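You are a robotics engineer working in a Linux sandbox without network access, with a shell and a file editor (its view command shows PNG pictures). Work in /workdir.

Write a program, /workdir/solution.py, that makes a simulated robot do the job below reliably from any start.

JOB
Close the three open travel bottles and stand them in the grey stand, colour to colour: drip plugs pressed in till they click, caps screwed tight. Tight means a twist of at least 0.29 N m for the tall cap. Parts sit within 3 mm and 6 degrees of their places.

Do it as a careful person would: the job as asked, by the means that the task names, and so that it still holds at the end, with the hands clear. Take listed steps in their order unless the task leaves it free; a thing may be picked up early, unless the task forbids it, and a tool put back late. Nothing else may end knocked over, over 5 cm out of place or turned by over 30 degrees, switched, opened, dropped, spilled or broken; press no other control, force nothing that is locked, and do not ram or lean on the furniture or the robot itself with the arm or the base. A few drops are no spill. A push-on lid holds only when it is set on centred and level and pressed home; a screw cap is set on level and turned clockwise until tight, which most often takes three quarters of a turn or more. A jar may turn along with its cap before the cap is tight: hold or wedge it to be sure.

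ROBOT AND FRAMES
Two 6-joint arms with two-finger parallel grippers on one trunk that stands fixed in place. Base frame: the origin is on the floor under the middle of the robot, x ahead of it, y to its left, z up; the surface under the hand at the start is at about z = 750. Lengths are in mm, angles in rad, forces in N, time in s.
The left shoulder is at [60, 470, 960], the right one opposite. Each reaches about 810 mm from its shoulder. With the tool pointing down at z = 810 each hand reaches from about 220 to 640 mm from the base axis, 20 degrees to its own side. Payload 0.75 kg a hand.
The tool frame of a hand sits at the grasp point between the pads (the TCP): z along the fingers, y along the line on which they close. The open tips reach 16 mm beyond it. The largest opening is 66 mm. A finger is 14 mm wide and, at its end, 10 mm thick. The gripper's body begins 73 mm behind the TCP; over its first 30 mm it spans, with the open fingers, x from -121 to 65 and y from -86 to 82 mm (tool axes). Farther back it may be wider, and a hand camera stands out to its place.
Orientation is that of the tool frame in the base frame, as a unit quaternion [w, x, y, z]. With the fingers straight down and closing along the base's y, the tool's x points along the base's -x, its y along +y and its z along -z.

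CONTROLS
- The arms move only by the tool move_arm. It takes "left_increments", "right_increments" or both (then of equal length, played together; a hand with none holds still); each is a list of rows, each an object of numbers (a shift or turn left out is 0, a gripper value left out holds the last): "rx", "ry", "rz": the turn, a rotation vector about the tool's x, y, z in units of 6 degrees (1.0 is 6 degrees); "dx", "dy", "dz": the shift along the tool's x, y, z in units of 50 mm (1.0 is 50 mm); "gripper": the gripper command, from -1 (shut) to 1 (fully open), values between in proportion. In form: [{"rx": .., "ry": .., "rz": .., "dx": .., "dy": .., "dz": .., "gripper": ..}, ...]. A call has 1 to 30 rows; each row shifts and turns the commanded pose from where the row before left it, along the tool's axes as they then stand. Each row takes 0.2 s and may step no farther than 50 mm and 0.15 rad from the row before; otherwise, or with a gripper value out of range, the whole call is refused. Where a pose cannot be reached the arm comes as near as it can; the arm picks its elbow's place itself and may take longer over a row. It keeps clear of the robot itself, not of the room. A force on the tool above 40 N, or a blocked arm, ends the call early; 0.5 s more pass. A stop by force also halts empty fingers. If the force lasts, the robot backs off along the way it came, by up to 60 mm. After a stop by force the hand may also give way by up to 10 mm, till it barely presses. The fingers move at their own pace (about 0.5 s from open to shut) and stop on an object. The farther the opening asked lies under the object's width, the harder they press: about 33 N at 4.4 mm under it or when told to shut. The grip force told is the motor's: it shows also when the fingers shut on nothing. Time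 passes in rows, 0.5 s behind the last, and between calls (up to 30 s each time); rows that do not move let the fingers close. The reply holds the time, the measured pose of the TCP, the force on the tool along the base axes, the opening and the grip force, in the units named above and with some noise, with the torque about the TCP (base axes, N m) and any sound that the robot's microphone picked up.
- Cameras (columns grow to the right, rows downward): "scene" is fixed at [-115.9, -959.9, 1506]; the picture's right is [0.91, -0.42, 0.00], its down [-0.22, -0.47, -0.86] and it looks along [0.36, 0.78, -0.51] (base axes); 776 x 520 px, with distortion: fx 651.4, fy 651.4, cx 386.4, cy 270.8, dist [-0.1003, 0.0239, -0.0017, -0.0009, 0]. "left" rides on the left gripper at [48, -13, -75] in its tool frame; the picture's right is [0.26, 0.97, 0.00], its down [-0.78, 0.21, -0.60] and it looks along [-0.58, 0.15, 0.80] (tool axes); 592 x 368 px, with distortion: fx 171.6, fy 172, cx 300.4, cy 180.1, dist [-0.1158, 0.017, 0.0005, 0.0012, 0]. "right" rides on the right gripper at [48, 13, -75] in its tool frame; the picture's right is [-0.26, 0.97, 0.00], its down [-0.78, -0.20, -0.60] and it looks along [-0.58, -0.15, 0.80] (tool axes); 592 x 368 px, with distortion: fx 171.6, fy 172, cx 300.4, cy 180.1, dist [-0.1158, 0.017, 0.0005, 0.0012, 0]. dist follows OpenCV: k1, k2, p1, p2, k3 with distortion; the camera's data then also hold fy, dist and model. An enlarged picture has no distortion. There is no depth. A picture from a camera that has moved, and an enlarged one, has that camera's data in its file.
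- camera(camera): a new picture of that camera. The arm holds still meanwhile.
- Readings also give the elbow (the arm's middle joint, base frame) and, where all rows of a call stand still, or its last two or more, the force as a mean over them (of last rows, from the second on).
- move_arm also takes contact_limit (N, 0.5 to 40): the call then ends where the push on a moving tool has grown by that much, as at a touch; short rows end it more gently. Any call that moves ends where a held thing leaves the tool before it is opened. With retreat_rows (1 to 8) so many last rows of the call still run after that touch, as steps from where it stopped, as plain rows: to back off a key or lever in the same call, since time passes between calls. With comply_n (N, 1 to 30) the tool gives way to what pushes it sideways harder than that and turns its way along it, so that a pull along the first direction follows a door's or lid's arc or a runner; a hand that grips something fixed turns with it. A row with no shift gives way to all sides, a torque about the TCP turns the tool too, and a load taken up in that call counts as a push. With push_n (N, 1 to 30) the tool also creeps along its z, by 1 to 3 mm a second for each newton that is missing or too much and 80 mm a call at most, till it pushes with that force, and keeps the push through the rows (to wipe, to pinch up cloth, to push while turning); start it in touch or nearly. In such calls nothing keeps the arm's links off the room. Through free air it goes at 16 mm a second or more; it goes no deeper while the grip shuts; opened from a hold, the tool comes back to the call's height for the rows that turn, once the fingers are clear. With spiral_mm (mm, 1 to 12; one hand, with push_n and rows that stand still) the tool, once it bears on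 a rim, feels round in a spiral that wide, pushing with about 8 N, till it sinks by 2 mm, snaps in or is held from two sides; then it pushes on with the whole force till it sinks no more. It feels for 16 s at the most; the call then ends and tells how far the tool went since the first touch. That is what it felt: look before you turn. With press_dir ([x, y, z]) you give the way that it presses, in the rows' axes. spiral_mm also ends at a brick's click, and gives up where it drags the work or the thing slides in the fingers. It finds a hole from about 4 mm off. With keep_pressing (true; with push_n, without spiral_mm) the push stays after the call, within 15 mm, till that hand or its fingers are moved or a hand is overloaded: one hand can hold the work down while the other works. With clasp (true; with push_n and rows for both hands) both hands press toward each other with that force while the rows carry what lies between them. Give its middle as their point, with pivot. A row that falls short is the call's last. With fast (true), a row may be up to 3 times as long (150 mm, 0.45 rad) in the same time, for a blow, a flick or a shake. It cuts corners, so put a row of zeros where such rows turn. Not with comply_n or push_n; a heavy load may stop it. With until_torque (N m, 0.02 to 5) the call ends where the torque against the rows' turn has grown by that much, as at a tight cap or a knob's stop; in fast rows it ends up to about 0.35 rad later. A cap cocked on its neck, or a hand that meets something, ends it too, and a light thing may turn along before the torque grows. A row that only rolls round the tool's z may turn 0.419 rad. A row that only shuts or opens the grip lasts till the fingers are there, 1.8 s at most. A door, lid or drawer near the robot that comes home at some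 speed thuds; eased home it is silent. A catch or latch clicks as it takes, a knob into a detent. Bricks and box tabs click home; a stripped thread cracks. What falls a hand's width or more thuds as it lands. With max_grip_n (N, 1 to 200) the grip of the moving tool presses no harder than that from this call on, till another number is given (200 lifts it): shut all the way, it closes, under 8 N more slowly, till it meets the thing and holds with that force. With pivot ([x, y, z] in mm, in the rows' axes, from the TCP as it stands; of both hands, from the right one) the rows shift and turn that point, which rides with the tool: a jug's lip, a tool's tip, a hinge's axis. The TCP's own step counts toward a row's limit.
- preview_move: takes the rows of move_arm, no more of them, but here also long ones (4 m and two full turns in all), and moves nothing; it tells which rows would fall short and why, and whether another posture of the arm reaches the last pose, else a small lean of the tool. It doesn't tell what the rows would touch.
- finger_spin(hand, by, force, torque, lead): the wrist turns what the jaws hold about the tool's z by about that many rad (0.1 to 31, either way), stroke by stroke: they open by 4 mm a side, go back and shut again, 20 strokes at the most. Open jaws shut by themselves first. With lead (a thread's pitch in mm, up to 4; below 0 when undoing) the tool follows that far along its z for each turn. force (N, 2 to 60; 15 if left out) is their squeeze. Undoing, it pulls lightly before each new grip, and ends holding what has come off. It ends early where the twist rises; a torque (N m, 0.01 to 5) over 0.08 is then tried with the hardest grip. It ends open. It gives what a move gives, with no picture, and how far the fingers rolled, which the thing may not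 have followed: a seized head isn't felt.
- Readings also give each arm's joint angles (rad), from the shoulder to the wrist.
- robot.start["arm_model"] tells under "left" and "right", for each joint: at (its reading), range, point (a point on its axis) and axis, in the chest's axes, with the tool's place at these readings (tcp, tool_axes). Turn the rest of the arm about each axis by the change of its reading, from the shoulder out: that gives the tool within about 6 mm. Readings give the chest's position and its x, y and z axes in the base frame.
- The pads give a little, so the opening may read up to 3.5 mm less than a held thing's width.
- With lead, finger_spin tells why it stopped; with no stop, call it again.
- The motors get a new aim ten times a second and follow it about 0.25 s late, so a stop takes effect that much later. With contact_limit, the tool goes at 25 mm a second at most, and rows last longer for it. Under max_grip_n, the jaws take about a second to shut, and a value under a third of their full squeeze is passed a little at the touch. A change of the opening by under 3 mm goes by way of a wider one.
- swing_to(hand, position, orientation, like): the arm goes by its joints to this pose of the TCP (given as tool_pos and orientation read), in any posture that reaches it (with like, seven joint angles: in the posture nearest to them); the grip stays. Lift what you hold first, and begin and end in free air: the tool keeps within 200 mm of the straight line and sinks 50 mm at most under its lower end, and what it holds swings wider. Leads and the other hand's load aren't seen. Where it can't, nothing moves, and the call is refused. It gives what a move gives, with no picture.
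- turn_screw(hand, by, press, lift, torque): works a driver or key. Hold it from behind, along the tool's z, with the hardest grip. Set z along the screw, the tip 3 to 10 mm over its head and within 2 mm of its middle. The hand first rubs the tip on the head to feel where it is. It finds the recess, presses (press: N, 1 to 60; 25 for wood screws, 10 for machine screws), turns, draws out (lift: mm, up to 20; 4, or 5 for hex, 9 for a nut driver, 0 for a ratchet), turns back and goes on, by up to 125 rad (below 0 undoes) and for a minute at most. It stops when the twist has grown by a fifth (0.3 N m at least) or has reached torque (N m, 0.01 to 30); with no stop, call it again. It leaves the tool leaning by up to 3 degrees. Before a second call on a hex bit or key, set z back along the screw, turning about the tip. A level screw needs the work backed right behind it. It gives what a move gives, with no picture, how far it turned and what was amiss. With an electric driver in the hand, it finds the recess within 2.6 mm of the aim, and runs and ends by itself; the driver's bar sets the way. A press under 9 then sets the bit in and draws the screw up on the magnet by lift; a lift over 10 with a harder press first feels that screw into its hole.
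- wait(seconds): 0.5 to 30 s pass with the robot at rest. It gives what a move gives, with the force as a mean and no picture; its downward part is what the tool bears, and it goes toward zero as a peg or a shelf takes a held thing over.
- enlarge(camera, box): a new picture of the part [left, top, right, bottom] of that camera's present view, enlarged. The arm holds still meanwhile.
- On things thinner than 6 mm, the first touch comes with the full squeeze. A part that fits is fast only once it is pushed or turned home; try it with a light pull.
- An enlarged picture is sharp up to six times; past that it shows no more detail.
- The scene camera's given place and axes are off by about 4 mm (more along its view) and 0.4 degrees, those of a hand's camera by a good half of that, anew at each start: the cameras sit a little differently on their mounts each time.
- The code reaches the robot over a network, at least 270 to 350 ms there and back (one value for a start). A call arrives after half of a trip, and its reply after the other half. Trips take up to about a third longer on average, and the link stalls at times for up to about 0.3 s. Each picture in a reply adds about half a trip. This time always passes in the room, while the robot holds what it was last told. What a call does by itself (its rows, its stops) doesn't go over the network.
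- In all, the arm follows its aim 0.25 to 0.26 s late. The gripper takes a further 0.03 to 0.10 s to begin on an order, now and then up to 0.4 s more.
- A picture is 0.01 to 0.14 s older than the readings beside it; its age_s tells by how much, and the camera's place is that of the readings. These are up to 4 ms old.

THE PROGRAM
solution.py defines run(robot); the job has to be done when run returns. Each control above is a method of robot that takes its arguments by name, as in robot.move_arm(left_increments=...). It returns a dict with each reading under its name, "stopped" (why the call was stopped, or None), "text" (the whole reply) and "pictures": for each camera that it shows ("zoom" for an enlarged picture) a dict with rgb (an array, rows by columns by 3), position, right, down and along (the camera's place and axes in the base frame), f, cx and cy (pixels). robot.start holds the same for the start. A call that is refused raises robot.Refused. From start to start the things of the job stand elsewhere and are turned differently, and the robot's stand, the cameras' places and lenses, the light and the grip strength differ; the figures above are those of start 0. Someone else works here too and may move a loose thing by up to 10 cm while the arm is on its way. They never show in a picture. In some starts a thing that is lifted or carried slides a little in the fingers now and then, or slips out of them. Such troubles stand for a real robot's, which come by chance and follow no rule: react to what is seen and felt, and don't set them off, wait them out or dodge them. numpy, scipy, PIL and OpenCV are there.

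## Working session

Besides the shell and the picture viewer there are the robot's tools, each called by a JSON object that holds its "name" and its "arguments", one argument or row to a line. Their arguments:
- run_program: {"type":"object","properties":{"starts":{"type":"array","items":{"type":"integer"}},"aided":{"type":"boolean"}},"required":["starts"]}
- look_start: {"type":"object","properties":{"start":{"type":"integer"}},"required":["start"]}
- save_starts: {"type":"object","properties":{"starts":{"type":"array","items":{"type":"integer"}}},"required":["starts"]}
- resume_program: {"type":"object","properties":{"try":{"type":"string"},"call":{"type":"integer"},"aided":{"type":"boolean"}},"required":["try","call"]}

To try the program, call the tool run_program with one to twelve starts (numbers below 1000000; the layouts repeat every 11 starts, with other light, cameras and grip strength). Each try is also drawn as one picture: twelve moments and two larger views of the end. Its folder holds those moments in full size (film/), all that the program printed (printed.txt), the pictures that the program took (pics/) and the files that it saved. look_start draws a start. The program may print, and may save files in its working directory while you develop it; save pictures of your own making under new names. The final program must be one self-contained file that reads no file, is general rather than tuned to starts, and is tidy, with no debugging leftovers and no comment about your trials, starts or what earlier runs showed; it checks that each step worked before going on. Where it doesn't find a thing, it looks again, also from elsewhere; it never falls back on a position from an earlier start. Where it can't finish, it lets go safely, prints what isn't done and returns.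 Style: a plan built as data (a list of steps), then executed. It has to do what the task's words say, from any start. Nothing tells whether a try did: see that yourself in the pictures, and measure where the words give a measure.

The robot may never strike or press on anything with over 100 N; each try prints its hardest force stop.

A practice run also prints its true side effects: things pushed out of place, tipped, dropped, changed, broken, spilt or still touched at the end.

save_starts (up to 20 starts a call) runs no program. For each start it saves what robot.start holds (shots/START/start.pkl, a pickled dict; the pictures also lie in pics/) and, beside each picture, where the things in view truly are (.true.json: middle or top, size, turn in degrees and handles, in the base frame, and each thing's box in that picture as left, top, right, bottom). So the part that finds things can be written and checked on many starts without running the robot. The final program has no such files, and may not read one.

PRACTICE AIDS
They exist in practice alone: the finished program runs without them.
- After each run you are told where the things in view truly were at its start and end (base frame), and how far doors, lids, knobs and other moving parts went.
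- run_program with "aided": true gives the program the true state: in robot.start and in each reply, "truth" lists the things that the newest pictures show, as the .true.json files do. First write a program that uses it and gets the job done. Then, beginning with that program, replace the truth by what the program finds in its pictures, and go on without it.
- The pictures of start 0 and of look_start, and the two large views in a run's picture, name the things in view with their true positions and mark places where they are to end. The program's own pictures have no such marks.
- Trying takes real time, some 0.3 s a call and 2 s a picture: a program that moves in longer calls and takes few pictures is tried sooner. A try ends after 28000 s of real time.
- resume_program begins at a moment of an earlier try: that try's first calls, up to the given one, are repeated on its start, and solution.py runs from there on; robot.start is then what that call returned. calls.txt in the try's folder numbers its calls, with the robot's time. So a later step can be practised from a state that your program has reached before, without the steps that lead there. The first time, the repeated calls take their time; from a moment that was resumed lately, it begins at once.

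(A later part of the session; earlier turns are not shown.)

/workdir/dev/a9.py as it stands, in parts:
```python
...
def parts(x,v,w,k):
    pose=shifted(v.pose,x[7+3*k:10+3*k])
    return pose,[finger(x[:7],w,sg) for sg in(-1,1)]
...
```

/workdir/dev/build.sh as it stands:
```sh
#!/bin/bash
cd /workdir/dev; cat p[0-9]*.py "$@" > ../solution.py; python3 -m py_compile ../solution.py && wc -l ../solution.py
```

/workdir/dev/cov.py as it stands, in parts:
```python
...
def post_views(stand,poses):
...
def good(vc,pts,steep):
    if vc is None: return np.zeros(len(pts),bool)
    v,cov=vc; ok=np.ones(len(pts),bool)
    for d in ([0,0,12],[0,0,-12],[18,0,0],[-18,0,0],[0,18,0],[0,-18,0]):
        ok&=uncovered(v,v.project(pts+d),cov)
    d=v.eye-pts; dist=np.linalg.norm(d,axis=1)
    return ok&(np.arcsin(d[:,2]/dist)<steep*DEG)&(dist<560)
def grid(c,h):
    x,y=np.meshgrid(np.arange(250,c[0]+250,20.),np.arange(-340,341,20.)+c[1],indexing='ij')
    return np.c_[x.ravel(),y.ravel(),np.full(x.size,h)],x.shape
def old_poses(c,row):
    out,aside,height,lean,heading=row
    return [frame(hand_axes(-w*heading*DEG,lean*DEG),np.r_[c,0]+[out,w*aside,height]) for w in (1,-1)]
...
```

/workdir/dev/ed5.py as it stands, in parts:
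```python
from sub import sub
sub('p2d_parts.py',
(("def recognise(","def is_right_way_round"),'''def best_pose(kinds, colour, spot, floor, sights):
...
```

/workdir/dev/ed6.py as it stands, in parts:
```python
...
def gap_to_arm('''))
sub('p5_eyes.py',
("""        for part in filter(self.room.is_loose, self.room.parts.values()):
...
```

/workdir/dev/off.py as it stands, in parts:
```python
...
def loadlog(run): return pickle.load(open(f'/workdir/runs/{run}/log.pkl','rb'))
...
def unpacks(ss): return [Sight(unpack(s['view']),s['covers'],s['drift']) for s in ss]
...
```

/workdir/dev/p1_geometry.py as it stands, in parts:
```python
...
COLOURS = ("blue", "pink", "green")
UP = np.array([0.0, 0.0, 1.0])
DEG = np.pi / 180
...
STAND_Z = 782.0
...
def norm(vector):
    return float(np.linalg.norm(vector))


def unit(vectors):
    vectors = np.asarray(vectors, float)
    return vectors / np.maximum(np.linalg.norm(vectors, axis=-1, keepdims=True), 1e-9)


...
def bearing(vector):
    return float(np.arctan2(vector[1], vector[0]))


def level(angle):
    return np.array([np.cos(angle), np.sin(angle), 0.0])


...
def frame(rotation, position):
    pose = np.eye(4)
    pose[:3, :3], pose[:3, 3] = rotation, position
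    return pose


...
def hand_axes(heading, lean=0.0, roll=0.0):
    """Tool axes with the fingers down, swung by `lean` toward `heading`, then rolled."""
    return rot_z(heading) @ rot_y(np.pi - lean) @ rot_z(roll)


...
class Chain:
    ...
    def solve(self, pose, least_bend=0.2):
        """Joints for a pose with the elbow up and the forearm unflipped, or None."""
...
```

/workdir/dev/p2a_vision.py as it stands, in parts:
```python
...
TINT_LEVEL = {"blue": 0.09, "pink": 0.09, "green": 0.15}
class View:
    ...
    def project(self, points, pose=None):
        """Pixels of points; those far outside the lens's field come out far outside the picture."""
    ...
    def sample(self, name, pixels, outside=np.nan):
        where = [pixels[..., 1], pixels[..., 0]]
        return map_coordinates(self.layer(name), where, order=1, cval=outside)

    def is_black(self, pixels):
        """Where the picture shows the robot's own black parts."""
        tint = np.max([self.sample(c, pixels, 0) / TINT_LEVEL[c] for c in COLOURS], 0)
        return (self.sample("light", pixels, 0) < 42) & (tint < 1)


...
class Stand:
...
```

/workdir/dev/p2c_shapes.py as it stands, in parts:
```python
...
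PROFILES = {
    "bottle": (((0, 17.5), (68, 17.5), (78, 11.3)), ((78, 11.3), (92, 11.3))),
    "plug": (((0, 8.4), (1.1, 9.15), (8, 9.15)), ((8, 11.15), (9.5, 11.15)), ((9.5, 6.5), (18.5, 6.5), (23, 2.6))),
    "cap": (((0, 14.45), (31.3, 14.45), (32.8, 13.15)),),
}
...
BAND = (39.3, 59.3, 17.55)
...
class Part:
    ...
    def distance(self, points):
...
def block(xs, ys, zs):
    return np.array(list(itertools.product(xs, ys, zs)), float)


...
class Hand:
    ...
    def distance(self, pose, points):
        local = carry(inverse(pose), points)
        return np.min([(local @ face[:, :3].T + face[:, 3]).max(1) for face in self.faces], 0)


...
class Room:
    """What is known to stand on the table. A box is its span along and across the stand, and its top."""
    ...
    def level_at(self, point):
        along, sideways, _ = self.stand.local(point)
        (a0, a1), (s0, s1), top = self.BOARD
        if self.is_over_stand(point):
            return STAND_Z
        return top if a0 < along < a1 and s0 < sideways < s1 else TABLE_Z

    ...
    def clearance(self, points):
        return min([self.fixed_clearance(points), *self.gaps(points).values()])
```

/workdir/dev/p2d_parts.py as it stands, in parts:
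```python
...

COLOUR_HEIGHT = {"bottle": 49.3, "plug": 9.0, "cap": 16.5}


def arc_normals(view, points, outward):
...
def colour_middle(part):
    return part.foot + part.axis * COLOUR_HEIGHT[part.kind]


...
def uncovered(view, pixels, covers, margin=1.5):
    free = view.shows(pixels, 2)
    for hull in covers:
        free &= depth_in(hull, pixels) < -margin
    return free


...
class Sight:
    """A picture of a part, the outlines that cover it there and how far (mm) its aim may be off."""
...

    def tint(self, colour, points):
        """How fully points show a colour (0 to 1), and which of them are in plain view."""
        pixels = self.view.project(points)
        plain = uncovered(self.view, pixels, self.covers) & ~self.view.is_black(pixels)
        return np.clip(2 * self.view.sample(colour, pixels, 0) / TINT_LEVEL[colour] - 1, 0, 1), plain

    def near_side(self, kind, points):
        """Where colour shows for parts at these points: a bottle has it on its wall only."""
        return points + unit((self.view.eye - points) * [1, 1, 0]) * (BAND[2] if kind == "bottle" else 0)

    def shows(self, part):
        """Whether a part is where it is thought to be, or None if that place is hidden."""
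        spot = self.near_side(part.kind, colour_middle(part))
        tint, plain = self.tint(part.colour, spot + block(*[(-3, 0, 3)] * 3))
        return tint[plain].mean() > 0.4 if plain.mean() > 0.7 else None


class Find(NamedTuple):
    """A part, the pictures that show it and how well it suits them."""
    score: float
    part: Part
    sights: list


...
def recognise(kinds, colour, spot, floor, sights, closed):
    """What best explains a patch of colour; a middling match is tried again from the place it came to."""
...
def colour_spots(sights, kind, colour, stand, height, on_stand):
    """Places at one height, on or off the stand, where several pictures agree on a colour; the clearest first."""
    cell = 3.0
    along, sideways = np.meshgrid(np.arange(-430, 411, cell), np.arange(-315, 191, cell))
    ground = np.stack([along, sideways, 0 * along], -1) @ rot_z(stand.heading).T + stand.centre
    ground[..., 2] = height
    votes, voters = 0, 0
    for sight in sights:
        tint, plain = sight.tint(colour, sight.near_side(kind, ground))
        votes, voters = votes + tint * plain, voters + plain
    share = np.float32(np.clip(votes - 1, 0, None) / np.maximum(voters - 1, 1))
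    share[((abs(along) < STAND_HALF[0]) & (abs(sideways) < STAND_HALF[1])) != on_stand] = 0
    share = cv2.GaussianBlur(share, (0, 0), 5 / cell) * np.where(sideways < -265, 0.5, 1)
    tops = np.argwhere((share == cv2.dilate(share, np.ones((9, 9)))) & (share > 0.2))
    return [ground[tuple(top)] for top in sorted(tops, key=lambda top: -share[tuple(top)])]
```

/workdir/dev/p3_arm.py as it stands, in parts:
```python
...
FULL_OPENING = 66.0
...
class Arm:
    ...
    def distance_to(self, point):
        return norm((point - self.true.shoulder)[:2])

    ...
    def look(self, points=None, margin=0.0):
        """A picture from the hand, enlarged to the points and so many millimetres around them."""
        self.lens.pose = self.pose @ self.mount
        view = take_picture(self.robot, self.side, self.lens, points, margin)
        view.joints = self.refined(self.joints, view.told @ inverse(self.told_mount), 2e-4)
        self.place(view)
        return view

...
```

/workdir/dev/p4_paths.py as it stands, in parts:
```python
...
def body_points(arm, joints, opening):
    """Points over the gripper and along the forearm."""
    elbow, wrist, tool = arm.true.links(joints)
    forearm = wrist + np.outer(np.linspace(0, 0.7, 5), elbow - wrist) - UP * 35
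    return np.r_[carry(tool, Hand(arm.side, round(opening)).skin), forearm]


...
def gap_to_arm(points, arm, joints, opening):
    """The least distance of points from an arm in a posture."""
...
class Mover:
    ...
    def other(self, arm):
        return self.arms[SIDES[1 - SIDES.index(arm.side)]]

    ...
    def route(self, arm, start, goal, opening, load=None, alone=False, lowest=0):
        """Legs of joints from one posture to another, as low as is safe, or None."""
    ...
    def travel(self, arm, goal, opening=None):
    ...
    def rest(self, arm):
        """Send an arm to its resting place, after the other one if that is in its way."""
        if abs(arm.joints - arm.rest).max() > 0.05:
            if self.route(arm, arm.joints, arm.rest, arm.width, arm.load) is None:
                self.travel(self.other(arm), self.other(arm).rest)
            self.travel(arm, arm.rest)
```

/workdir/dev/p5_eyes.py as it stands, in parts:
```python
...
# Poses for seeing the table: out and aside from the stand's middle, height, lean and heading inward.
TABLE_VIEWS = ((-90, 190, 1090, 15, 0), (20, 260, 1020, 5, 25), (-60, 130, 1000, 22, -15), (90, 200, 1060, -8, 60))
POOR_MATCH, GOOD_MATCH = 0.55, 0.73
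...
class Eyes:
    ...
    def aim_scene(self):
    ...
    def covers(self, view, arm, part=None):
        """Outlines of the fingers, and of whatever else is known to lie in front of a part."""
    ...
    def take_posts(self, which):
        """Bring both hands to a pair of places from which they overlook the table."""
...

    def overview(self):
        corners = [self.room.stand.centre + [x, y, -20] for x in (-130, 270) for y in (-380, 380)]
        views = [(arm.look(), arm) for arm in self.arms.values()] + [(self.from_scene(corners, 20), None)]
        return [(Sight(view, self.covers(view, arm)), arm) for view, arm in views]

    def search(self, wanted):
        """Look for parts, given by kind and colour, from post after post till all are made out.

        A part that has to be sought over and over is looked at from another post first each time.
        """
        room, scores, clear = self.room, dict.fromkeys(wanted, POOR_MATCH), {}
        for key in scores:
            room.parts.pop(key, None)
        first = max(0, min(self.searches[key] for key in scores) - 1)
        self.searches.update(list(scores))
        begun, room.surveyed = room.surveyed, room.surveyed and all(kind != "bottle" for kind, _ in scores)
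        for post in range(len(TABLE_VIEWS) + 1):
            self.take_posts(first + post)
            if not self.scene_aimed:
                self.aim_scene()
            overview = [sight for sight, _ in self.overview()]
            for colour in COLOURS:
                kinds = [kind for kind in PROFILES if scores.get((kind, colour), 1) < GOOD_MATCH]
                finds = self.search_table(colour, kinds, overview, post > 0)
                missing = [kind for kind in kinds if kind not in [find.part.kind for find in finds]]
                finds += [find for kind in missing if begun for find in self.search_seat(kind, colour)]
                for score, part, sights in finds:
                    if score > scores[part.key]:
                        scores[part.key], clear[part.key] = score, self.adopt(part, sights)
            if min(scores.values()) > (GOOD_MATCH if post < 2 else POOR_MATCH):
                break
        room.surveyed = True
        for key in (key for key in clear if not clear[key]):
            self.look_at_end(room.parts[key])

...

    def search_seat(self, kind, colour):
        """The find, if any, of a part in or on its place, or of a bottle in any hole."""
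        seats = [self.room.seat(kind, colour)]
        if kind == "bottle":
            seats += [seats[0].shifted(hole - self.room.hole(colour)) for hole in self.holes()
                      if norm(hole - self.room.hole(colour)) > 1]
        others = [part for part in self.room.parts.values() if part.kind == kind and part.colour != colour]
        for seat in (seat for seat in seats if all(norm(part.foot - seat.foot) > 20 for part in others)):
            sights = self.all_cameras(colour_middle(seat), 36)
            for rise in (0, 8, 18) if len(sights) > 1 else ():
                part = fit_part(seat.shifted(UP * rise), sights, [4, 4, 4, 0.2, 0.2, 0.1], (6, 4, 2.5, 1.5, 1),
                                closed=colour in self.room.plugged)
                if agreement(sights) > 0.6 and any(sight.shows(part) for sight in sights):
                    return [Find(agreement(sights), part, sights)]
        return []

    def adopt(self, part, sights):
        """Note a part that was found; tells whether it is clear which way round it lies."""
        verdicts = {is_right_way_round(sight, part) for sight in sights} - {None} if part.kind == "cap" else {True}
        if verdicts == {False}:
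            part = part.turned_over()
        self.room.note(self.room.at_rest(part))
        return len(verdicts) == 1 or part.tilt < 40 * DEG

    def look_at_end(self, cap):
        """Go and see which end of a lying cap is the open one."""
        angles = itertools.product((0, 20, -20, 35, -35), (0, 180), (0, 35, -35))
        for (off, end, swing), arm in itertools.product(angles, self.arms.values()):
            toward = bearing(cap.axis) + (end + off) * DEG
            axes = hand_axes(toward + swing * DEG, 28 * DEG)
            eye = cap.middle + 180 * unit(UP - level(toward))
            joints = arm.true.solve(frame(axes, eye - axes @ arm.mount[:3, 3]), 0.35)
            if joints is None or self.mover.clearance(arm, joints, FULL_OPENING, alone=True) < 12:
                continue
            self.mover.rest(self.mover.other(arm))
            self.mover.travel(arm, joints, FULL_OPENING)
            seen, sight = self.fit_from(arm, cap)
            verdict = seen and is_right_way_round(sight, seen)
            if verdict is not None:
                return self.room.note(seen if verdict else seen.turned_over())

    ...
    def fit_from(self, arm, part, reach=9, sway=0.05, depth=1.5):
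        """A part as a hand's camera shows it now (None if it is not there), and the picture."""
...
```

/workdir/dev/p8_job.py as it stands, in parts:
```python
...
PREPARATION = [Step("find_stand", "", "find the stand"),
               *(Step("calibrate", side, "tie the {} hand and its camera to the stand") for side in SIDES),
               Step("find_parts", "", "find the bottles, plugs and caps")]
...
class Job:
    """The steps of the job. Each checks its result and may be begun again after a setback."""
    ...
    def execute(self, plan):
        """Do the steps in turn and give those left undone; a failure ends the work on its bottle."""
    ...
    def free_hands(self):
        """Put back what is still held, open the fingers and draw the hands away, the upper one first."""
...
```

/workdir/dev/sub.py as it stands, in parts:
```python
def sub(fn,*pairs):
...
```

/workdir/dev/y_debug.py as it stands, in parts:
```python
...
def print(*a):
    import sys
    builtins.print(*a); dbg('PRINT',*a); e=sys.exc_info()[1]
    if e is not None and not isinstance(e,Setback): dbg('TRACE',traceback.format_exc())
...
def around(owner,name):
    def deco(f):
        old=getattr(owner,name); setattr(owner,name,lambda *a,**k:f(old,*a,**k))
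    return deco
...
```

```bash
cd /workdir/dev; cat > cov2.py <<'E'
from cov import *
for c in [(398,89),(348,-11),(448,-111)]:
    out=[]
    for h,steep in ((804,65),(765,91)):
        pts,shape=grid(c,h); n=0
        for row in TABLE_VIEWS:
            a,b=post_views(c,old_poses(c,row)); n=n+good(a,pts,steep)*1+good(b,pts,steep)
        print(c,h,(n>0).mean().round(2),(n>1).mean().round(2)); out.append([''.join('.' if k==0 else str(k) for k in r[::-1]) for r in n.reshape(shape)[::-1]])
    for a,b in zip(*out): print(a,'  ',b)
E
python3 cov2.py
cat > sh2.py <<'E'
from off import *
import os
from collections import defaultdict
C=defaultdict(int)
for run in sorted(os.listdir('/workdir/runs')):
    if run[:3] not in ('020','023','026') or not os.path.exists(f'/workdir/runs/{run}/log.pkl'): continue
    for r in loadlog(run):
        if r['tag']=='fit' and r['seen'] is not None:
            s=unpacks([r['sight']])[0]; p=Part(*r['seen']); v=s.shows(p)
            err=None if r['truth'] is None else norm(r['mid']-r['truth']['centre'])
            C[p.kind,None if v is None else bool(v)]+=1
            if v is not None and not v: print(run,r['sight']['view']['call'],p,p.middle,round(r['share'],2),err,'elev',round(np.arcsin(unit(s.view.eye-colour_middle(p))[2])/DEG))
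print(dict(C))
E
python3 sh2.py
```

```text
(398, 89) 804 0.99 0.82
(398, 89) 765 1.0 0.97
33444545555454432223345566654433333    22444455555443443234445565554333322
33444444555554432223445566654443433    34444555555444433433445566555434443
33334444444554333233344566665443433    44445555555544344444345666555554444
32334444445443333433334566665554433    44445555555563554444536666555554444
23333444445634444444444766664433333    44445555555555555655555666655554444
23333344446544555455545675444333332    44444555555566566666656566555544444
22333334465554566666545555443333322    34444455555666666666665545555444443
22222233555555665555555545533222222    44444444555666666555555555544444444
11122222454444555555555545432222111    44444444456555555555555566444444444
12222223344544444455556644332222222    44444444455655666677666655444444444
22222233334455666666654443333222222    44444444566656666666665666544444444
22222233345555666666655554333222222    44444444666665566666555566644444444
22222123334456556665555443332122222    44444445666666555655555555654444444
22221223332334544454433323332212222    34444445666666654445555556654444444
22211112222344454444333322221111222    33444445666666554444455566644444444
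22111112112444455444333321121111122    22233444555655555544444555544443333
2111111.123333335542223331111111112    22223333454444444543344455433333333
21111121112222333332222221..1111112    22222333333333333333333333333333333
211111111111122111111111111.1111112    22222232222222222323322222223333332
211111..111111111112211111111211112    222221.1111111111122221111111333322
(348, -11) 804 1.0 0.91
(348, -11) 765 1.0 1.0
33444544666654333223345566644544433    22334445556554443224445565554433322
33445555666554432222445566655554433    23444455556554433433445565555444432
33434444556554433223345565544444433    34444555566654334443345666555544443
32334445555544333433334555554443323    44445555566653344444335666555554444
23333445555654334443334555554433332    44445555566663555455545666555555444
33333344556634454445443565544433332    44445555666655556665556566655554444
23333344455444555665554445444333322    44444555555566666666666655555444443
22333334454443555655534445543333322    34444445554555556665555545554444443
21222223544444444444444444432222212    44444444556555444444455565444444444
11222223344444444444444444332222211    44444444456665554455556665444444444
22222223344455555555555444332222222    44444444455666666666666555444444444
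22222233334556666666665443333222222    44444444566665666666656666644444444
22222233335555566666555553333222222    44444444666666556665566666644444444
22221223333335455555553333332212222    34444445666666655455666666654444443
22211123322344544444544322332111222    33444445666666654445666666654444433
22111112123444455455444421121111122    22344444566665555455556666544444332
22111111113334445654433331111111122    22223334555444555655544455543332222
21111121122233334443333222212111112    22222333343444434444444434433322222
(448, -111) 804 0.93 0.72
(448, -111) 765 0.95 0.85
22333444455543222112234455544444433    11223334444443332113334455553433322
22334444555443321111334455554554433    12333344445443322322334455555444432
22334444555443322112234455544445433    23333444445543223332234555555544443
22334444555433222322223454444443333    33334444455542233333224555555554444
23333445555643223332223444444433332    33334444455552444344434555555555444
33333345556633343334333454444433332    33334444455544445554445455555554444
23333344456543444554443445444333322    33333444455455555555555555555444443
22333334454443455555544445543333322    23333334443444555555555545554444443
21222223544444444444544444432222212    33333333445444444445555565444444444
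11222223344444444444444444332222211    33333333345555554455556665444444444
22222223344455555555555444332222222    33333333344566666666666555444444444
22222233334556666666665443333222222    33333333455555666666655666644444444
22222233335555566666555553333222222    33333333555555556665556666644444444
22221223333334455555553333332212222    33333334555555555455566666654444444
22211123322333444444543322332111222    33333334555555544444666666654444443
22111112123333344445444321121111122    22333333455554444445556666544444432
22111111112223334454433321111111122    22222223444333444555544455543333222
2111111..111222223333332221.1111112    22222222232333323334444434433332222
2111111....111112332222211112111112    22222222122111133333222233233322222
2111111........11111111111111111112    2222222..11111211111122222113222222
211111........1111111111111..111112    22221........111111111111111..12222
2111.........1111111111111.....1112    211..........11111111111111....1112
1...........11111111111111.......11    1...........111111111111111......11
020_start67 156 the green bottle [ 383.48 -136.9   807.96] 0.89 0.6673812778926194 elev 81
020_start67 642 the blue bottle [383.86 -79.96 807.98] 1.0 3.5516516815286012 elev 80
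020_start68 198 the green bottle [ 420.46 -122.56  807.98] 0.98 0.5171629678117685 elev 80
020_start68 392 the pink bottle [417.61 -63.71 807.97] 1.0 0.6582314276702255 elev 80
020_start69 192 the green bottle [ 395.47 -131.48  807.96] 1.0 0.976116827222542 elev 80
020_start69 417 the pink bottle [394.99 -71.46 808.01] 1.0 1.0499232384937958 elev 80
020_start70 343 the green bottle [ 446.85 -112.35  808.55] 0.74 2.3253041359452227 elev 75
020_start71 178 the blue bottle [389.3  161.72 807.94] 0.86 1.009405643875596 elev 80
020_start72 190 the blue bottle [395.48 134.04 807.96] 1.0 3.768383577962638 elev 81
020_start72 604 the green bottle [458.08 293.78 800.21] 0.96 2.7715848143946267 elev 73
020_start74 542 the blue bottle [484.91 173.96 801.26] 0.81 2.9554163269309854 elev 73
023_start71 181 the blue bottle [390.05 161.37 807.97] 0.91 0.32699709975156815 elev 80
023_start71 392 the pink bottle [388.53 102.27 807.99] 1.0 1.7328338917055788 elev 80
023_start78 181 the green bottle [ 395.74 -104.08  807.97] 0.89 0.5467030162684043 elev 80
023_start78 319 the green bottle [ 396.86 -106.83  808.26] 0.75 0.377145797931016 elev 74
023_start78 638 the blue bottle [397.3  -46.18 807.97] 0.95 1.1767030258643598 elev 80
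023_start79 180 the green bottle [ 398.26 -120.41  807.99] 0.98 0.32193862242811616 elev 80
023_start79 374 the pink bottle [398.81 -62.33 807.99] 0.98 1.6325082857927273 elev 80
023_start80 184 the green bottle [ 405.41 -119.7   807.98] 0.98 1.4933146949245437 elev 79
023_start82 371 the pink bottle [397.54  87.68 807.98] 1.0 0.9977281627742196 elev 81
023_start83 168 the blue bottle [409.41 139.49 807.93] 0.96 4.483593295376543 elev 81
023_start83 364 the pink bottle [534.01 278.08 799.8 ] 0.97 3.001784192916806 elev 74
023_start85 587 the blue bottle [483.84 181.51 801.53] 0.86 1.8195540703490716 elev 73
026_start100 190 the green bottle [ 405.92 -108.21  807.96] 0.89 0.056983853642652106 elev 81
026_start100 343 the green bottle [ 407.13 -109.23  808.44] 0.83 0.47334633473485727 elev 75
026_start100 672 the blue bottle [406.54 -48.65 807.99] 0.98 1.3413379785237034 elev 81
026_start103 346 the green bottle [458.43 -91.57 808.17] 0.79 2.5144096755647656 elev 74
026_start114 349 the green bottle [ 445.94 -117.2   808.05] 0.76 3.1990934125002033 elev 75
026_start125 346 the green bottle [459.38 -87.28 808.21] 0.76 1.7015956336761409 elev 75
{('bottle', True): 549, ('plug', True): 443, ('cap', True): 550, ('bottle', False): 29, ('bottle', None): 3}
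```

```bash
cd /workdir/dev; cat > cov3.py <<'E'
from cov import *
rng=np.random.default_rng(0)
ST=[(398,139),(348,-11),(448,-111)]
def region(c,h):
    x,y=np.meshgrid(np.arange(-140,250,20.)+c[0],np.arange(-340,341,20.)+c[1],indexing='ij')
    return np.c_[x.ravel(),y.ravel(),np.full(x.size,h)],x.shape
def counts(row):
    out=[]
    for c in ST:
        a,b=post_views(c,old_poses(c,row))
        if a is None or b is None: return None
        room=Room(Stand(np.r_[c,STAND_Z],np.pi/2),[x.true for x in arms.values()])
        L,Rr=arms.values()
        if min(room.clearance(body_points(L,a[0].j,66)),room.clearance(body_points(Rr,b[0].j,66)))<20: return None
        if gap_to_arm(body_points(L,a[0].j,66),Rr,b[0].j,66)<30: return None
        for h,steep in ((804,65),(765,91)):
            pts,shape=region(c,h); out.append(np.array([good(a,pts,steep),good(b,pts,steep)]))
    return np.array(out).astype(int)
if __name__=='__main__':
    base=[counts(r) for r in TABLE_VIEWS]; print([b is None for b in base])
    base=[b for b in base if b is not None]
    n=sum(b.sum(1) for b in base); both=sum(b.min(1) for b in base)
    print((n>1).mean(1).round(2),(both>0).mean(1).round(2))
    res=[]
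    for k in range(1500):
        row=(int(rng.integers(-18,12))*10,int(rng.integers(12,46))*10,int(rng.integers(95,113))*10,int(rng.integers(-4,7))*5,int(rng.integers(-16,20))*5)
        c=counts(row)
        if c is not None: res.append((row,c))
    for it in range(2):
        res.sort(key=lambda rc:-((n+rc[1].sum(1)>1).mean()+0.15*(both+rc[1].min(1)>0).mean()))
        for row,c in res[:6]: print(row,(n+c.sum(1)>1).mean(1).round(2),(both+c.min(1)>0).mean(1).round(2))
        n=n+res[0][1].sum(1); both=both+res[0][1].min(1); print()
E
time python3 cov3.py
```

```text
[False, False, False, True]
[0.76 0.92 0.76 0.92 0.76 0.92] [0.43 0.49 0.43 0.49 0.43 0.49]
(-180, 140, 950, 30, 25) [1.   0.99 1.   0.99 1.   0.99] [0.65 0.67 0.65 0.67 0.65 0.67]
(-170, 140, 1020, 30, 20) [0.97 0.98 0.97 0.98 0.97 0.98] [0.69 0.67 0.69 0.67 0.69 0.67]
(-130, 180, 970, 15, 20) [0.96 0.99 0.96 0.99 0.96 0.99] [0.56 0.64 0.56 0.64 0.56 0.64]
(-100, 160, 1030, 10, 15) [0.95 0.99 0.95 0.99 0.95 0.99] [0.54 0.67 0.54 0.67 0.54 0.67]
(-80, 140, 1060, 5, 20) [0.95 0.99 0.95 0.99 0.95 0.99] [0.5  0.65 0.52 0.66 0.51 0.65]
(-170, 150, 950, 5, 5) [0.94 1.   0.94 1.   0.94 1.  ] [0.51 0.61 0.51 0.61 0.51 0.61]

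(80, 140, 1010, 25, 20) [1. 1. 1. 1. 1. 1.] [0.73 0.77 0.74 0.77 0.73 0.77]
(50, 140, 950, 30, 25) [1. 1. 1. 1. 1. 1.] [0.74 0.76 0.74 0.76 0.74 0.76]
(30, 130, 960, 20, 25) [1. 1. 1. 1. 1. 1.] [0.71 0.78 0.71 0.78 0.71 0.78]
(80, 120, 1000, 25, 25) [1. 1. 1. 1. 1. 1.] [0.73 0.77 0.73 0.77 0.72 0.76]
(10, 140, 1010, 15, 10) [1.   0.99 1.   0.99 1.   0.99] [0.75 0.79 0.76 0.79 0.75 0.79]
(-30, 120, 1020, -20, -20) [1. 1. 1. 1. 1. 1.] [0.7  0.79 0.74 0.82 0.7  0.79]

real	1m9.606s
user	1m9.259s
sys	0m0.199s
```

```bash
cd /workdir/dev; cat > cov4.py <<'E'
from cov3 import *
base=[b for b in (counts(r) for r in TABLE_VIEWS) if b is not None]
n=sum(b.sum(1) for b in base); both=sum(b.min(1) for b in base)
for row in [(-150,150,990,25,22),(-160,140,980,25,25),(-150,140,970,25,25),(-160,150,970,28,25),(-170,140,980,30,25)]:
    c=counts(row); print(row,None if c is None else ((n+c.sum(1)>1).mean(1).round(2),(both+c.min(1)>0).mean(1).round(2)))
E
python3 cov4.py; cat sub.py; cat z_cross.py | head -30; cat z_moved.py | head -40
```

```text
(-150, 150, 990, 25, 22) (array([0.97, 0.99, 0.97, 0.99, 0.97, 0.99]), array([0.67, 0.68, 0.67, 0.68, 0.67, 0.68]))
(-160, 140, 980, 25, 25) (array([0.99, 0.99, 0.99, 0.99, 0.99, 0.99]), array([0.65, 0.67, 0.65, 0.67, 0.65, 0.67]))
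(-150, 140, 970, 25, 25) (array([0.99, 0.99, 0.99, 0.99, 0.99, 0.99]), array([0.67, 0.68, 0.67, 0.68, 0.67, 0.68]))
(-160, 150, 970, 28, 25) (array([0.99, 0.99, 0.99, 0.99, 0.99, 0.99]), array([0.67, 0.67, 0.67, 0.67, 0.67, 0.67]))
(-170, 140, 980, 30, 25) (array([1.  , 0.99, 1.  , 0.99, 1.  , 0.99]), array([0.69, 0.68, 0.69, 0.68, 0.69, 0.68]))
def sub(fn,*pairs):
    s=open(fn).read()
    for a,b in pairs:
        if isinstance(a,tuple):
            i=s.index(a[0]); j=s.index(a[1],i) if a[1] else len(s); s=s[:i]+b+s[j:]
        else:
            assert a in s,(fn,a); s=s.replace(a,b)
    open(fn,'w').write(s)

def _run(robot):
    job=Job(robot); job.execute(PREPARATION); H=job.handler
    move=H.planner.toward_seat(job.room.parts['cap','pink']); arm=move.first.arm
    H.pick(move.first); H.lift(arm); H.mover.travel(arm,arm.rest)
    base=np.array([0.0,-0.15,1.9,0,0,0])
    def Q(q4,q5,q6): return base+[0,0,0,q4,q5,q6]
    def to(q):
        if q[4]*arm.joints[4]<0:
            s=np.sign(arm.joints[4]); arm.glide(np.array(joint_leg(arm,arm.joints,Q(0,.33*s,0)))); dbg('   back',arm.swing(Q(0,-.33*s,0)))
        arm.glide(np.array(joint_leg(arm,arm.joints,q))); arm.swing(q)
    dbg('z',arm.true.pose(Q(0,.33,0))[:3,3],arm.true.pose(Q(0,-.33,0))[:3,3])
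    tests=[((0,.33,0),(0,-.33,0)),((.8,.33,-.8),(.8,-.33,-.8)),((0,.33,0),(0,-.33,.3)),((0,.33,0),(0,-.33,.6)),((0,.33,0),(0,-.33,1.0)),
           ((0,.33,0),(.3,-.33,-.3)),((0,.33,0),(.6,-.33,-.6)),((0,.33,0),(.6,-.33,0)),((.8,.33,-.8),(-.8,-.33,.8)),((0,.5,0),(0,-.5,0))]
    for a,b in tests:
        to(Q(*a)); ok=arm.swing(Q(*b)); dbg('TEST swing',a,b,ok,arm.joints.round(2).tolist(),arm.width)
    for a,b in tests:
        to(Q(*a))
        try: arm.glide(np.array(joint_leg(arm,arm.joints,Q(*b))))
        except Setback as e: dbg(e)
        dbg('TEST rows',a,b,arm.joints.round(2).tolist(),arm.width,arm.reply['text'][:200] if abs(arm.joints-Q(*b)).max()>.1 else '')


# practice overlay: a closed bottle is taken out before the last look, without the program being told
@around(Job,'look_over')
def _(old,self,subject):
    if not G.get('moved'):
        G['moved']=True; room=self.room
        c=COLOURS[int(abs(sum(G['robot'].start['left_tool_pos']))*10)%3]
        keep={k:room.parts.pop((k,c)) for k in PROFILES}
        room.note(replace(keep['bottle'],capped=True)); dbg('TROUBLE taking out',c)
        self.handler.carry_out(self.handler.planner.aside(room.parts['bottle',c],np.zeros((0,3))))
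        for p in keep.values(): room.note(p)
    old(self,subject)
```

```bash
cd /workdir/dev; grep -n "\.tint(\|near_side\|\.shows(" p*.py | grep -v "view.shows\|lens.shows\|scene.shows"
cat > ed8.py <<'E'
from sub import sub
sub('p2d_parts.py',
(('    def tint(self, colour, points):','class Find('),
'''    def tint(self, kind, colour, points):
        """How fully parts at these points show their colour (0 to 1), and which are in plain view.

        A bottle has its colour on its wall only, so it may show none to a look from above.
        """
        sightlines = unit(self.view.eye - points)
        pixels = self.view.project(points + unit(sightlines * [1, 1, 0]) * BAND[2] * (kind == "bottle"))
        tint = np.clip(2 * self.view.sample(colour, pixels, 0) / TINT_LEVEL[colour] - 1, 0, 1)
        plain = uncovered(self.view, pixels, self.covers) & ~self.view.is_black(pixels)
        if kind == "bottle":
            plain &= (tint > 0) | (sightlines[..., 2] < np.sin(STEEP_LOOK))
        return tint, plain

    def shows(self, part):
        """Whether a part is where it is thought to be, or None if that place is hidden."""
        tint, plain = self.tint(part.kind, part.colour, colour_middle(part) + block(*[(-3, 0, 3)] * 3))
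        return bool(tint[plain].mean() > 0.4) if plain.mean() > 0.7 else None


'''),
('sight.tint(colour, sight.near_side(kind, ground))','sight.tint(kind, colour, ground)'),
('COLOUR_HEIGHT = {"bottle": 49.3, "plug": 9.0, "cap": 16.5}\n','COLOUR_HEIGHT = {"bottle": 49.3, "plug": 9.0, "cap": 16.5}\nSTEEP_LOOK = 66 * DEG\n'))
sub('p5_eyes.py',
('TABLE_VIEWS = ((-90, 190, 1090, 15, 0), (20, 260, 1020, 5, 25), (-60, 130, 1000, 22, -15), (90, 200, 1060, -8, 60))',
 'TABLE_VIEWS = ((-90, 190, 1090, 15, 0), (20, 260, 1020, 5, 25), (-160, 140, 980, 25, 25),\n               (-60, 130, 1000, 22, -15), (90, 200, 1060, -8, 60))'),
('''    def overview(self):
''','''    def visits(self, point, bearings, far):
        """Have a hand's camera look down aslant at a point, along one bearing after another; yields its arm."""
        for toward in bearings:
            eye = point + far * unit(UP - level(toward))
            arms = sorted(self.arms.values(), key=lambda arm: arm.distance_to(eye))
            for swing, arm in itertools.product((0, 35, -35), arms):
                axes = hand_axes(toward + swing * DEG, 28 * DEG)
                joints = arm.true.solve(frame(axes, eye - axes @ arm.mount[:3, 3]), 0.35)
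                if joints is None or self.mover.clearance(arm, joints, FULL_OPENING, alone=True) < 12:
                    continue
                self.mover.rest(self.mover.other(arm))
                if self.mover.route(arm, arm.joints, joints, FULL_OPENING) is not None:
                    self.mover.travel(arm, joints, FULL_OPENING)
                    yield arm
                    break

    def walk_around(self, point, margin):
        """Enlarged pictures of a point, which the hands go and take from up to three sides."""
        sights = []
        for arm in itertools.islice(self.visits(point, np.array([-45, 45, 0, -90, 90]) * DEG, 270), 3):
            view = arm.look(point, margin)
            sights.append(Sight(view, self.covers(view, arm), 1.5))
        return sights

    def overview(self):
'''),
(('    def search(self, wanted):','    def search_seat('),
'''    def rounds(self, first):
        """Pictures of the table, with a way to look closer: post by post, and in the end all of them together."""
        from_hands = []
        for post in range(len(TABLE_VIEWS) + 1):
            self.take_posts(first + post)
            if not self.scene_aimed:
                self.aim_scene()
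            *hands, scene = (sight for sight, _ in self.overview())
            from_hands += hands
            yield hands + [scene], self.all_cameras
        yield from_hands + [scene], self.walk_around

    def search(self, wanted):
        """Look for parts, given by kind and colour, round after round till all are made out.

        A part that has to be sought over and over is looked at from another post first each time.
        """
        room, scores, clear = self.room, dict.fromkeys(wanted, POOR_MATCH), {}
        for key in scores:
            room.parts.pop(key, None)
        first = max(0, min(self.searches[key] for key in scores) - 1)
        self.searches.update(list(scores))
        begun, room.surveyed = room.surveyed, room.surveyed and all(kind != "bottle" for kind, _ in scores)
        for count, (overview, look_closer) in enumerate(self.rounds(first)):
            for colour in COLOURS:
                kinds = [kind for kind in PROFILES if scores.get((kind, colour), 1) < GOOD_MATCH]
                finds = self.search_table(colour, kinds, overview, look_closer, count > 0)
                missing = [kind for kind in kinds if kind not in [find.part.kind for find in finds]]
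                finds += [find for kind in missing if begun for find in self.search_seat(kind, colour)]
                for score, part, sights in finds:
                    if score > scores[part.key]:
                        scores[part.key], clear[part.key] = score, self.adopt(part, sights)
            if min(scores.values()) > (GOOD_MATCH if count < 2 else POOR_MATCH):
                break
        room.surveyed = True
        for key in (key for key in clear if not clear[key]):
            self.look_at_end(room.parts[key])

    def search_table(self, colour, kinds, overview, look_closer, also_fallen):
        """The best find for each kind among the patches of a colour."""
        room, best, small = self.room, {}, [kind for kind in kinds if kind != "bottle"]
        known = [part for part in room.parts.values() if part.colour == colour and part.kind not in kinds]
        groups = (("bottle", 804, False, [kind for kind in kinds if kind == "bottle"]),
                  ("cap", 765, False, kinds if also_fallen else small),
                  ("cap", 794, True, small if also_fallen and room.surveyed else []))
        for shape, height, on_stand, group in groups:
            spots = colour_spots(overview, shape, colour, room.stand, height, on_stand) if group else []
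            for spot in spots[:7]:
                sure = [find.part for find in best.values() if find.score > GOOD_MATCH]
                if set(group) <= {part.kind for part in sure}:
                    break
                if any(part.distance(spot[None])[0] < 3 for part in known + sure):
                    continue
                sights = look_closer(spot, 32)
                if len(sights) > 1:
                    find = recognise(group, colour, spot, room.level_at(spot), sights, colour in room.plugged)
                    if find.score > max(POOR_MATCH, best.get(find.part.kind, (0,))[0]):
                        best[find.part.kind] = find
        return list(best.values())

'''),
(('        angles = itertools.product((0, 20, -20, 35, -35)','            seen, sight = self.fit_from(arm, cap)'),
'''        bearings = [bearing(cap.axis) + (end + off) * DEG for off in (0, 20, -20, 35, -35) for end in (0, 180)]
        for arm in self.visits(cap.middle, bearings, 180):
'''))
E
python3 ed8.py; python3 sh2.py; sed -n '/def look_at_end/,/def absent/p' p5_eyes.py
```

```text
p2d_parts.py:122:    def near_side(self, kind, points):
p2d_parts.py:128:        spot = self.near_side(part.kind, colour_middle(part))
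p2d_parts.py:129:        tint, plain = self.tint(part.colour, spot + block(*[(-3, 0, 3)] * 3))
p2d_parts.py:258:        tint, plain = sight.tint(colour, sight.near_side(kind, ground))
p5_eyes.py:198:                if agreement(sights) > 0.6 and any(sight.shows(part) for sight in sights):
p5_eyes.py:233:            verdicts = {Sight(sight.view, self.covers(sight.view, arm, part) + hidden[arm]).shows(part)
p5_eyes.py:269:        return fitted if sight.share > 0.5 and sight.shows(fitted) is not False else None, sight
{('bottle', True): 451, ('plug', True): 443, ('bottle', None): 130, ('cap', True): 550}
    def look_at_end(self, cap):
        """Go and see which end of a lying cap is the open one."""
        bearings = [bearing(cap.axis) + (end + off) * DEG for off in (0, 20, -20, 35, -35) for end in (0, 180)]
        for arm in self.visits(cap.middle, bearings, 180):
            seen, sight = self.fit_from(arm, cap)
            verdict = seen and is_right_way_round(sight, seen)
            if verdict is not None:
                return self.room.note(seen if verdict else seen.turned_over())

    def absent(self, parts):
```

```bash
cd /workdir/dev; cat > sh3.py <<'E'
from off import *
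import os
from collections import defaultdict
C=defaultdict(list)
for run in sorted(os.listdir('/workdir/runs')):
    if int(run[:3])<14 or not os.path.exists(f'/workdir/runs/{run}/log.pkl'): continue
    for r in loadlog(run):
        if r['tag']=='fit' and r['seen'] is not None:
            s=unpacks([r['sight']])[0]; p=Part(*r['seen'])
            t,pl=s.tint(p.kind,p.colour,colour_middle(p)+block(*[(-3,0,3)]*3))
            err=None if r['truth'] is None else round(norm(r['mid']-r['truth']['centre']),1)
            if pl.mean()>.7: C[p.kind].append((round(float(t[pl].mean()),2),run,r['sight']['view']['call'],p.colour,round(float(r['share']),2),err))
for k,v in C.items():
    print(k,len(v)); [print('  ',x) for x in sorted(v)[:6]]
E
python3 sh3.py
cat > z_walk.py <<'E'


# practice overlay: only the last round may find things; stops after the search
@around(Eyes,'search_table')
def _(old,self,colour,kinds,overview,look,fallen):
    return old(self,colour,kinds,overview,look,fallen) if len(overview)>3 else []
def _run(robot):
    job=Job(robot); job.execute(PREPARATION); job.free_hands()
    print(sum(1 for _ in job.room.parts),'found')
E
./build.sh y_debug.py z_walk.py
```

```text
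bottle 1077
   (0.72, '023_start83', 565, 'green', 1.0, 3.0)
   (0.73, '023_start85', 589, 'blue', 1.0, 1.9)
   (0.76, '020_start71', 926, 'green', 0.99, 0.8)
   (0.76, '023_start87', 343, 'blue', 0.9, 0.7)
   (0.76, '023_start87', 379, 'pink', 1.0, 2.7)
   (0.76, '024_start89', 828, 'green', 0.77, 1.5)
plug 1420
   (0.85, '019_start56', 2001, 'blue', 1.0, 0.8)
   (0.85, '019_start56', 2003, 'blue', 1.0, 0.7)
   (0.93, '019_start56', 1995, 'blue', 0.97, 1.4)
   (0.95, '014_start21', 178, 'blue', 1.0, 1.5)
   (0.95, '014_start21', 772, 'green', 0.91, 2.2)
   (0.95, '014_start21', 786, 'green', 0.93, 2.5)
cap 1349
   (0.98, '019_start56', 2064, 'blue', 1.0, 0.7)
   (1.0, '014_start13', 233, 'green', 0.82, 0.7)
   (1.0, '014_start13', 235, 'green', 0.89, 0.3)
   (1.0, '014_start13', 268, 'green', 0.9, 0.8)
   (1.0, '014_start13', 295, 'green', 0.97, 1.1)
   (1.0, '014_start13', 297, 'green', 0.97, 0.9)
2786 ../solution.py
```

{"name": "run_program", "arguments": {
  "starts": [137,150,158,154],
  "aided": true
}}

```text
start 137: the program ran to its end; ended at 467 s after 185 calls; force stops 0; side effects: none; picture: runs/028_start137/film.png
truly, at the start (base frame, mm): blue-banded bottle middle [327.0, 251.0, 802.0], turned -156.0 degrees; pink-banded bottle middle [615.0, 145.0, 796.0], turned 13.0 degrees; green-banded bottle middle [339.0, 349.0, 796.0], turned -149.0 degrees; drip plug middle [330.0, 129.0, 767.0], turned -94.0 degrees; tall cap middle [594.0, 40.0, 764.0], turned 88.0 degrees; drip plug middle [328.0, -25.0, 767.0], turned 60.0 degrees; tall cap middle [501.0, 97.0, 772.0], turned 65.0 degrees; drip plug middle [458.0, 4.0, 767.0], turned -23.0 degrees; tall cap middle [495.0, -72.0, 772.0], turned 55.0 degrees; bottle stand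 middle [398.0, 89.0, 769.0], turned -90.0 degrees; bottle board middle [433.0, 79.0, 758.0], turned -90.0 degrees; wipes box middle [463.0, 580.0, 758.0], turned -95.0 degrees; lens box middle [358.0, 585.0, 759.0], turned -86.0 degrees; washed cap middle [361.0, -385.0, 767.0], turned -90.0 degrees; bottle leaflet middle [775.0, 190.0, 883.0], turned -94.0 degrees
truly, at the end (base frame, mm): blue-banded bottle middle [327.0, 251.0, 802.0], turned -156.0 degrees; pink-banded bottle middle [615.0, 145.0, 796.0], turned 13.0 degrees; green-banded bottle middle [339.0, 349.0, 796.0], turned -149.0 degrees; drip plug middle [330.0, 129.0, 767.0], turned -94.0 degrees; tall cap middle [594.0, 40.0, 764.0], turned 88.0 degrees; drip plug middle [328.0, -25.0, 767.0], turned 60.0 degrees; tall cap middle [501.0, 97.0, 772.0], turned 65.0 degrees; drip plug middle [458.0, 4.0, 767.0], turned -23.0 degrees; tall cap middle [495.0, -72.0, 772.0], turned 55.0 degrees; bottle brush middle [428.0, -445.0, 812.0], turned -90.0 degrees; washed cap middle [361.0, -445.0, 767.0], turned -90.0 degrees; washed cap middle [361.0, -505.0, 767.0], turned -90.0 degrees; washed cap middle [361.0, -385.0, 767.0], turned -90.0 degrees; short peg middle [468.0, -490.0, 780.0], turned -90.0 degrees; short peg middle [468.0, -400.0, 780.0], turned -90.0 degrees; lens box middle [358.0, 585.0, 759.0], turned -86.0 degrees
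9 found

start 150: the program ran to its end; ended at 411 s after 169 calls; force stops 0; side effects: none; picture: runs/028_start150/film.png
truly, at the start (base frame, mm): blue-banded bottle middle [463.0, -363.0, 796.0], turned 142.0 degrees; pink-banded bottle middle [646.0, 8.0, 796.0], turned -3.0 degrees; green-banded bottle middle [365.0, 83.0, 802.0], turned 87.0 degrees; drip plug middle [332.0, 14.0, 759.0], turned -156.0 degrees; tall cap middle [589.0, -220.0, 772.0], turned 177.0 degrees; drip plug middle [619.0, 93.0, 764.0], turned 50.0 degrees; tall cap middle [425.0, -302.0, 766.0], turned 98.0 degrees; drip plug middle [507.0, -18.0, 767.0], turned -176.0 degrees; tall cap middle [633.0, -85.0, 766.0], turned 8.0 degrees; bottle stand middle [448.0, -61.0, 769.0], turned -90.0 degrees; bottle board middle [483.0, -71.0, 758.0], turned -90.0 degrees; washed cap middle [411.0, -535.0, 767.0], turned -90.0 degrees; washed cap middle [411.0, -595.0, 767.0], turned -90.0 degrees; lens box middle [408.0, 435.0, 759.0], turned -86.0 degrees; long peg middle [593.0, -535.0, 795.0], turned -90.0 degrees; washed cap middle [411.0, -655.0, 767.0], turned -90.0 degrees
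truly, at the end (base frame, mm): blue-banded bottle middle [463.0, -363.0, 796.0], turned 142.0 degrees; pink-banded bottle middle [646.0, 8.0, 796.0], turned -3.0 degrees; green-banded bottle middle [365.0, 83.0, 802.0], turned 87.0 degrees; drip plug middle [332.0, 14.0, 759.0], turned -156.0 degrees; tall cap middle [589.0, -220.0, 772.0], turned 177.0 degrees; drip plug middle [619.0, 93.0, 764.0], turned 50.0 degrees; tall cap middle [425.0, -302.0, 766.0], turned 98.0 degrees; drip plug middle [507.0, -18.0, 767.0], turned -176.0 degrees; tall cap middle [633.0, -85.0, 766.0], turned 8.0 degrees; bottle brush middle [478.0, -595.0, 812.0], turned -90.0 degrees; washed cap middle [411.0, -535.0, 767.0], turned -90.0 degrees; lens box middle [408.0, 435.0, 759.0], turned -86.0 degrees; washed cap middle [411.0, -595.0, 767.0], turned -90.0 degrees; short peg middle [518.0, -550.0, 780.0], turned -90.0 degrees; wipes box middle [513.0, 430.0, 758.0], turned -95.0 degrees; washed cap middle [411.0, -655.0, 767.0], turned -90.0 degrees
9 found

start 158: the program ran to its end; ended at 411 s after 167 calls; force stops 0; side effects: none; picture: runs/028_start158/film.png
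truly, at the start (base frame, mm): blue-banded bottle middle [439.0, 163.0, 796.0], turned -116.0 degrees; pink-banded bottle middle [644.0, -90.0, 796.0], turned 123.0 degrees; green-banded bottle middle [596.0, 128.0, 796.0], turned -35.0 degrees; drip plug middle [526.0, -396.0, 761.0], turned -110.0 degrees; tall cap middle [362.0, 115.0, 766.0], turned -76.0 degrees; drip plug middle [625.0, 8.0, 761.0], turned 39.0 degrees; tall cap middle [325.0, -109.0, 764.0], turned -80.0 degrees; drip plug middle [559.0, -194.0, 767.0], turned 75.0 degrees; tall cap middle [326.0, 14.0, 764.0], turned 82.0 degrees; bottle stand middle [448.0, -111.0, 769.0], turned -90.0 degrees; bottle board middle [483.0, -121.0, 758.0], turned -90.0 degrees; lens box middle [408.0, 385.0, 759.0], turned -86.0 degrees; wipes box middle [513.0, 380.0, 758.0], turned -95.0 degrees
truly, at the end (base frame, mm): blue-banded bottle middle [439.0, 163.0, 796.0], turned -116.0 degrees; pink-banded bottle middle [644.0, -90.0, 796.0], turned 123.0 degrees; green-banded bottle middle [596.0, 128.0, 796.0], turned -35.0 degrees; drip plug middle [526.0, -396.0, 761.0], turned -110.0 degrees; tall cap middle [362.0, 115.0, 766.0], turned -76.0 degrees; drip plug middle [625.0, 8.0, 761.0], turned 39.0 degrees; tall cap middle [325.0, -109.0, 764.0], turned -80.0 degrees; drip plug middle [559.0, -194.0, 767.0], turned 75.0 degrees; tall cap middle [326.0, 14.0, 764.0], turned 82.0 degrees; lens box middle [408.0, 385.0, 759.0], turned -86.0 degrees; washed cap middle [411.0, -585.0, 767.0], turned -90.0 degrees; washed cap middle [411.0, -645.0, 767.0], turned -90.0 degrees; wipes box middle [513.0, 380.0, 758.0], turned -95.0 degrees; short peg middle [518.0, -600.0, 780.0], turned -90.0 degrees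; washed cap middle [411.0, -705.0, 767.0], turned -90.0 degrees; long peg middle [593.0, -585.0, 795.0], turned -90.0 degrees
9 found

start 154: the program ran to its end; ended at 444 s after 189 calls; force stops 0; side effects: none; picture: runs/028_start154/film.png
truly, at the start (base frame, mm): blue-banded bottle middle [559.0, -31.0, 796.0], turned 63.0 degrees; pink-banded bottle middle [459.0, 182.0, 802.0], turned 126.0 degrees; green-banded bottle middle [384.0, 176.0, 802.0], turned 137.0 degrees; drip plug middle [404.0, -187.0, 768.0], turned 160.0 degrees; tall cap middle [284.0, 272.0, 766.0], turned -178.0 degrees; drip plug middle [480.0, -15.0, 767.0], turned 162.0 degrees; tall cap middle [434.0, -137.0, 772.0], turned 139.0 degrees; drip plug middle [449.0, 99.0, 767.0], turned -168.0 degrees; tall cap middle [318.0, -265.0, 764.0], turned -2.0 degrees; bottle stand middle [348.0, -11.0, 769.0], turned -90.0 degrees; bottle board middle [383.0, -21.0, 758.0], turned -90.0 degrees; wipes box middle [413.0, 480.0, 758.0], turned -95.0 degrees; lens box middle [308.0, 485.0, 759.0], turned -86.0 degrees; bottle leaflet middle [712.0, -42.0, 883.0], turned -90.0 degrees; washed cap middle [311.0, -485.0, 767.0], turned -90.0 degrees
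truly, at the end (base frame, mm): blue-banded bottle middle [559.0, -31.0, 796.0], turned 63.0 degrees; pink-banded bottle middle [459.0, 182.0, 802.0], turned 126.0 degrees; green-banded bottle middle [384.0, 176.0, 802.0], turned 137.0 degrees; drip plug middle [404.0, -187.0, 768.0], turned 160.0 degrees; tall cap middle [284.0, 272.0, 766.0], turned -178.0 degrees; drip plug middle [480.0, -15.0, 767.0], turned 162.0 degrees; tall cap middle [434.0, -137.0, 772.0], turned 139.0 degrees; drip plug middle [449.0, 99.0, 767.0], turned -168.0 degrees; tall cap middle [318.0, -265.0, 764.0], turned -2.0 degrees; bottle brush middle [378.0, -545.0, 812.0], turned -90.0 degrees; short peg middle [418.0, -500.0, 780.0], turned -90.0 degrees; washed cap middle [311.0, -485.0, 767.0], turned -90.0 degrees; washed cap middle [311.0, -545.0, 767.0], turned -90.0 degrees; lens box middle [308.0, 485.0, 759.0], turned -86.0 degrees; long peg middle [493.0, -485.0, 795.0], turned -90.0 degrees; wipes box middle [413.0, 480.0, 758.0], turned -95.0 degrees
9 found
```

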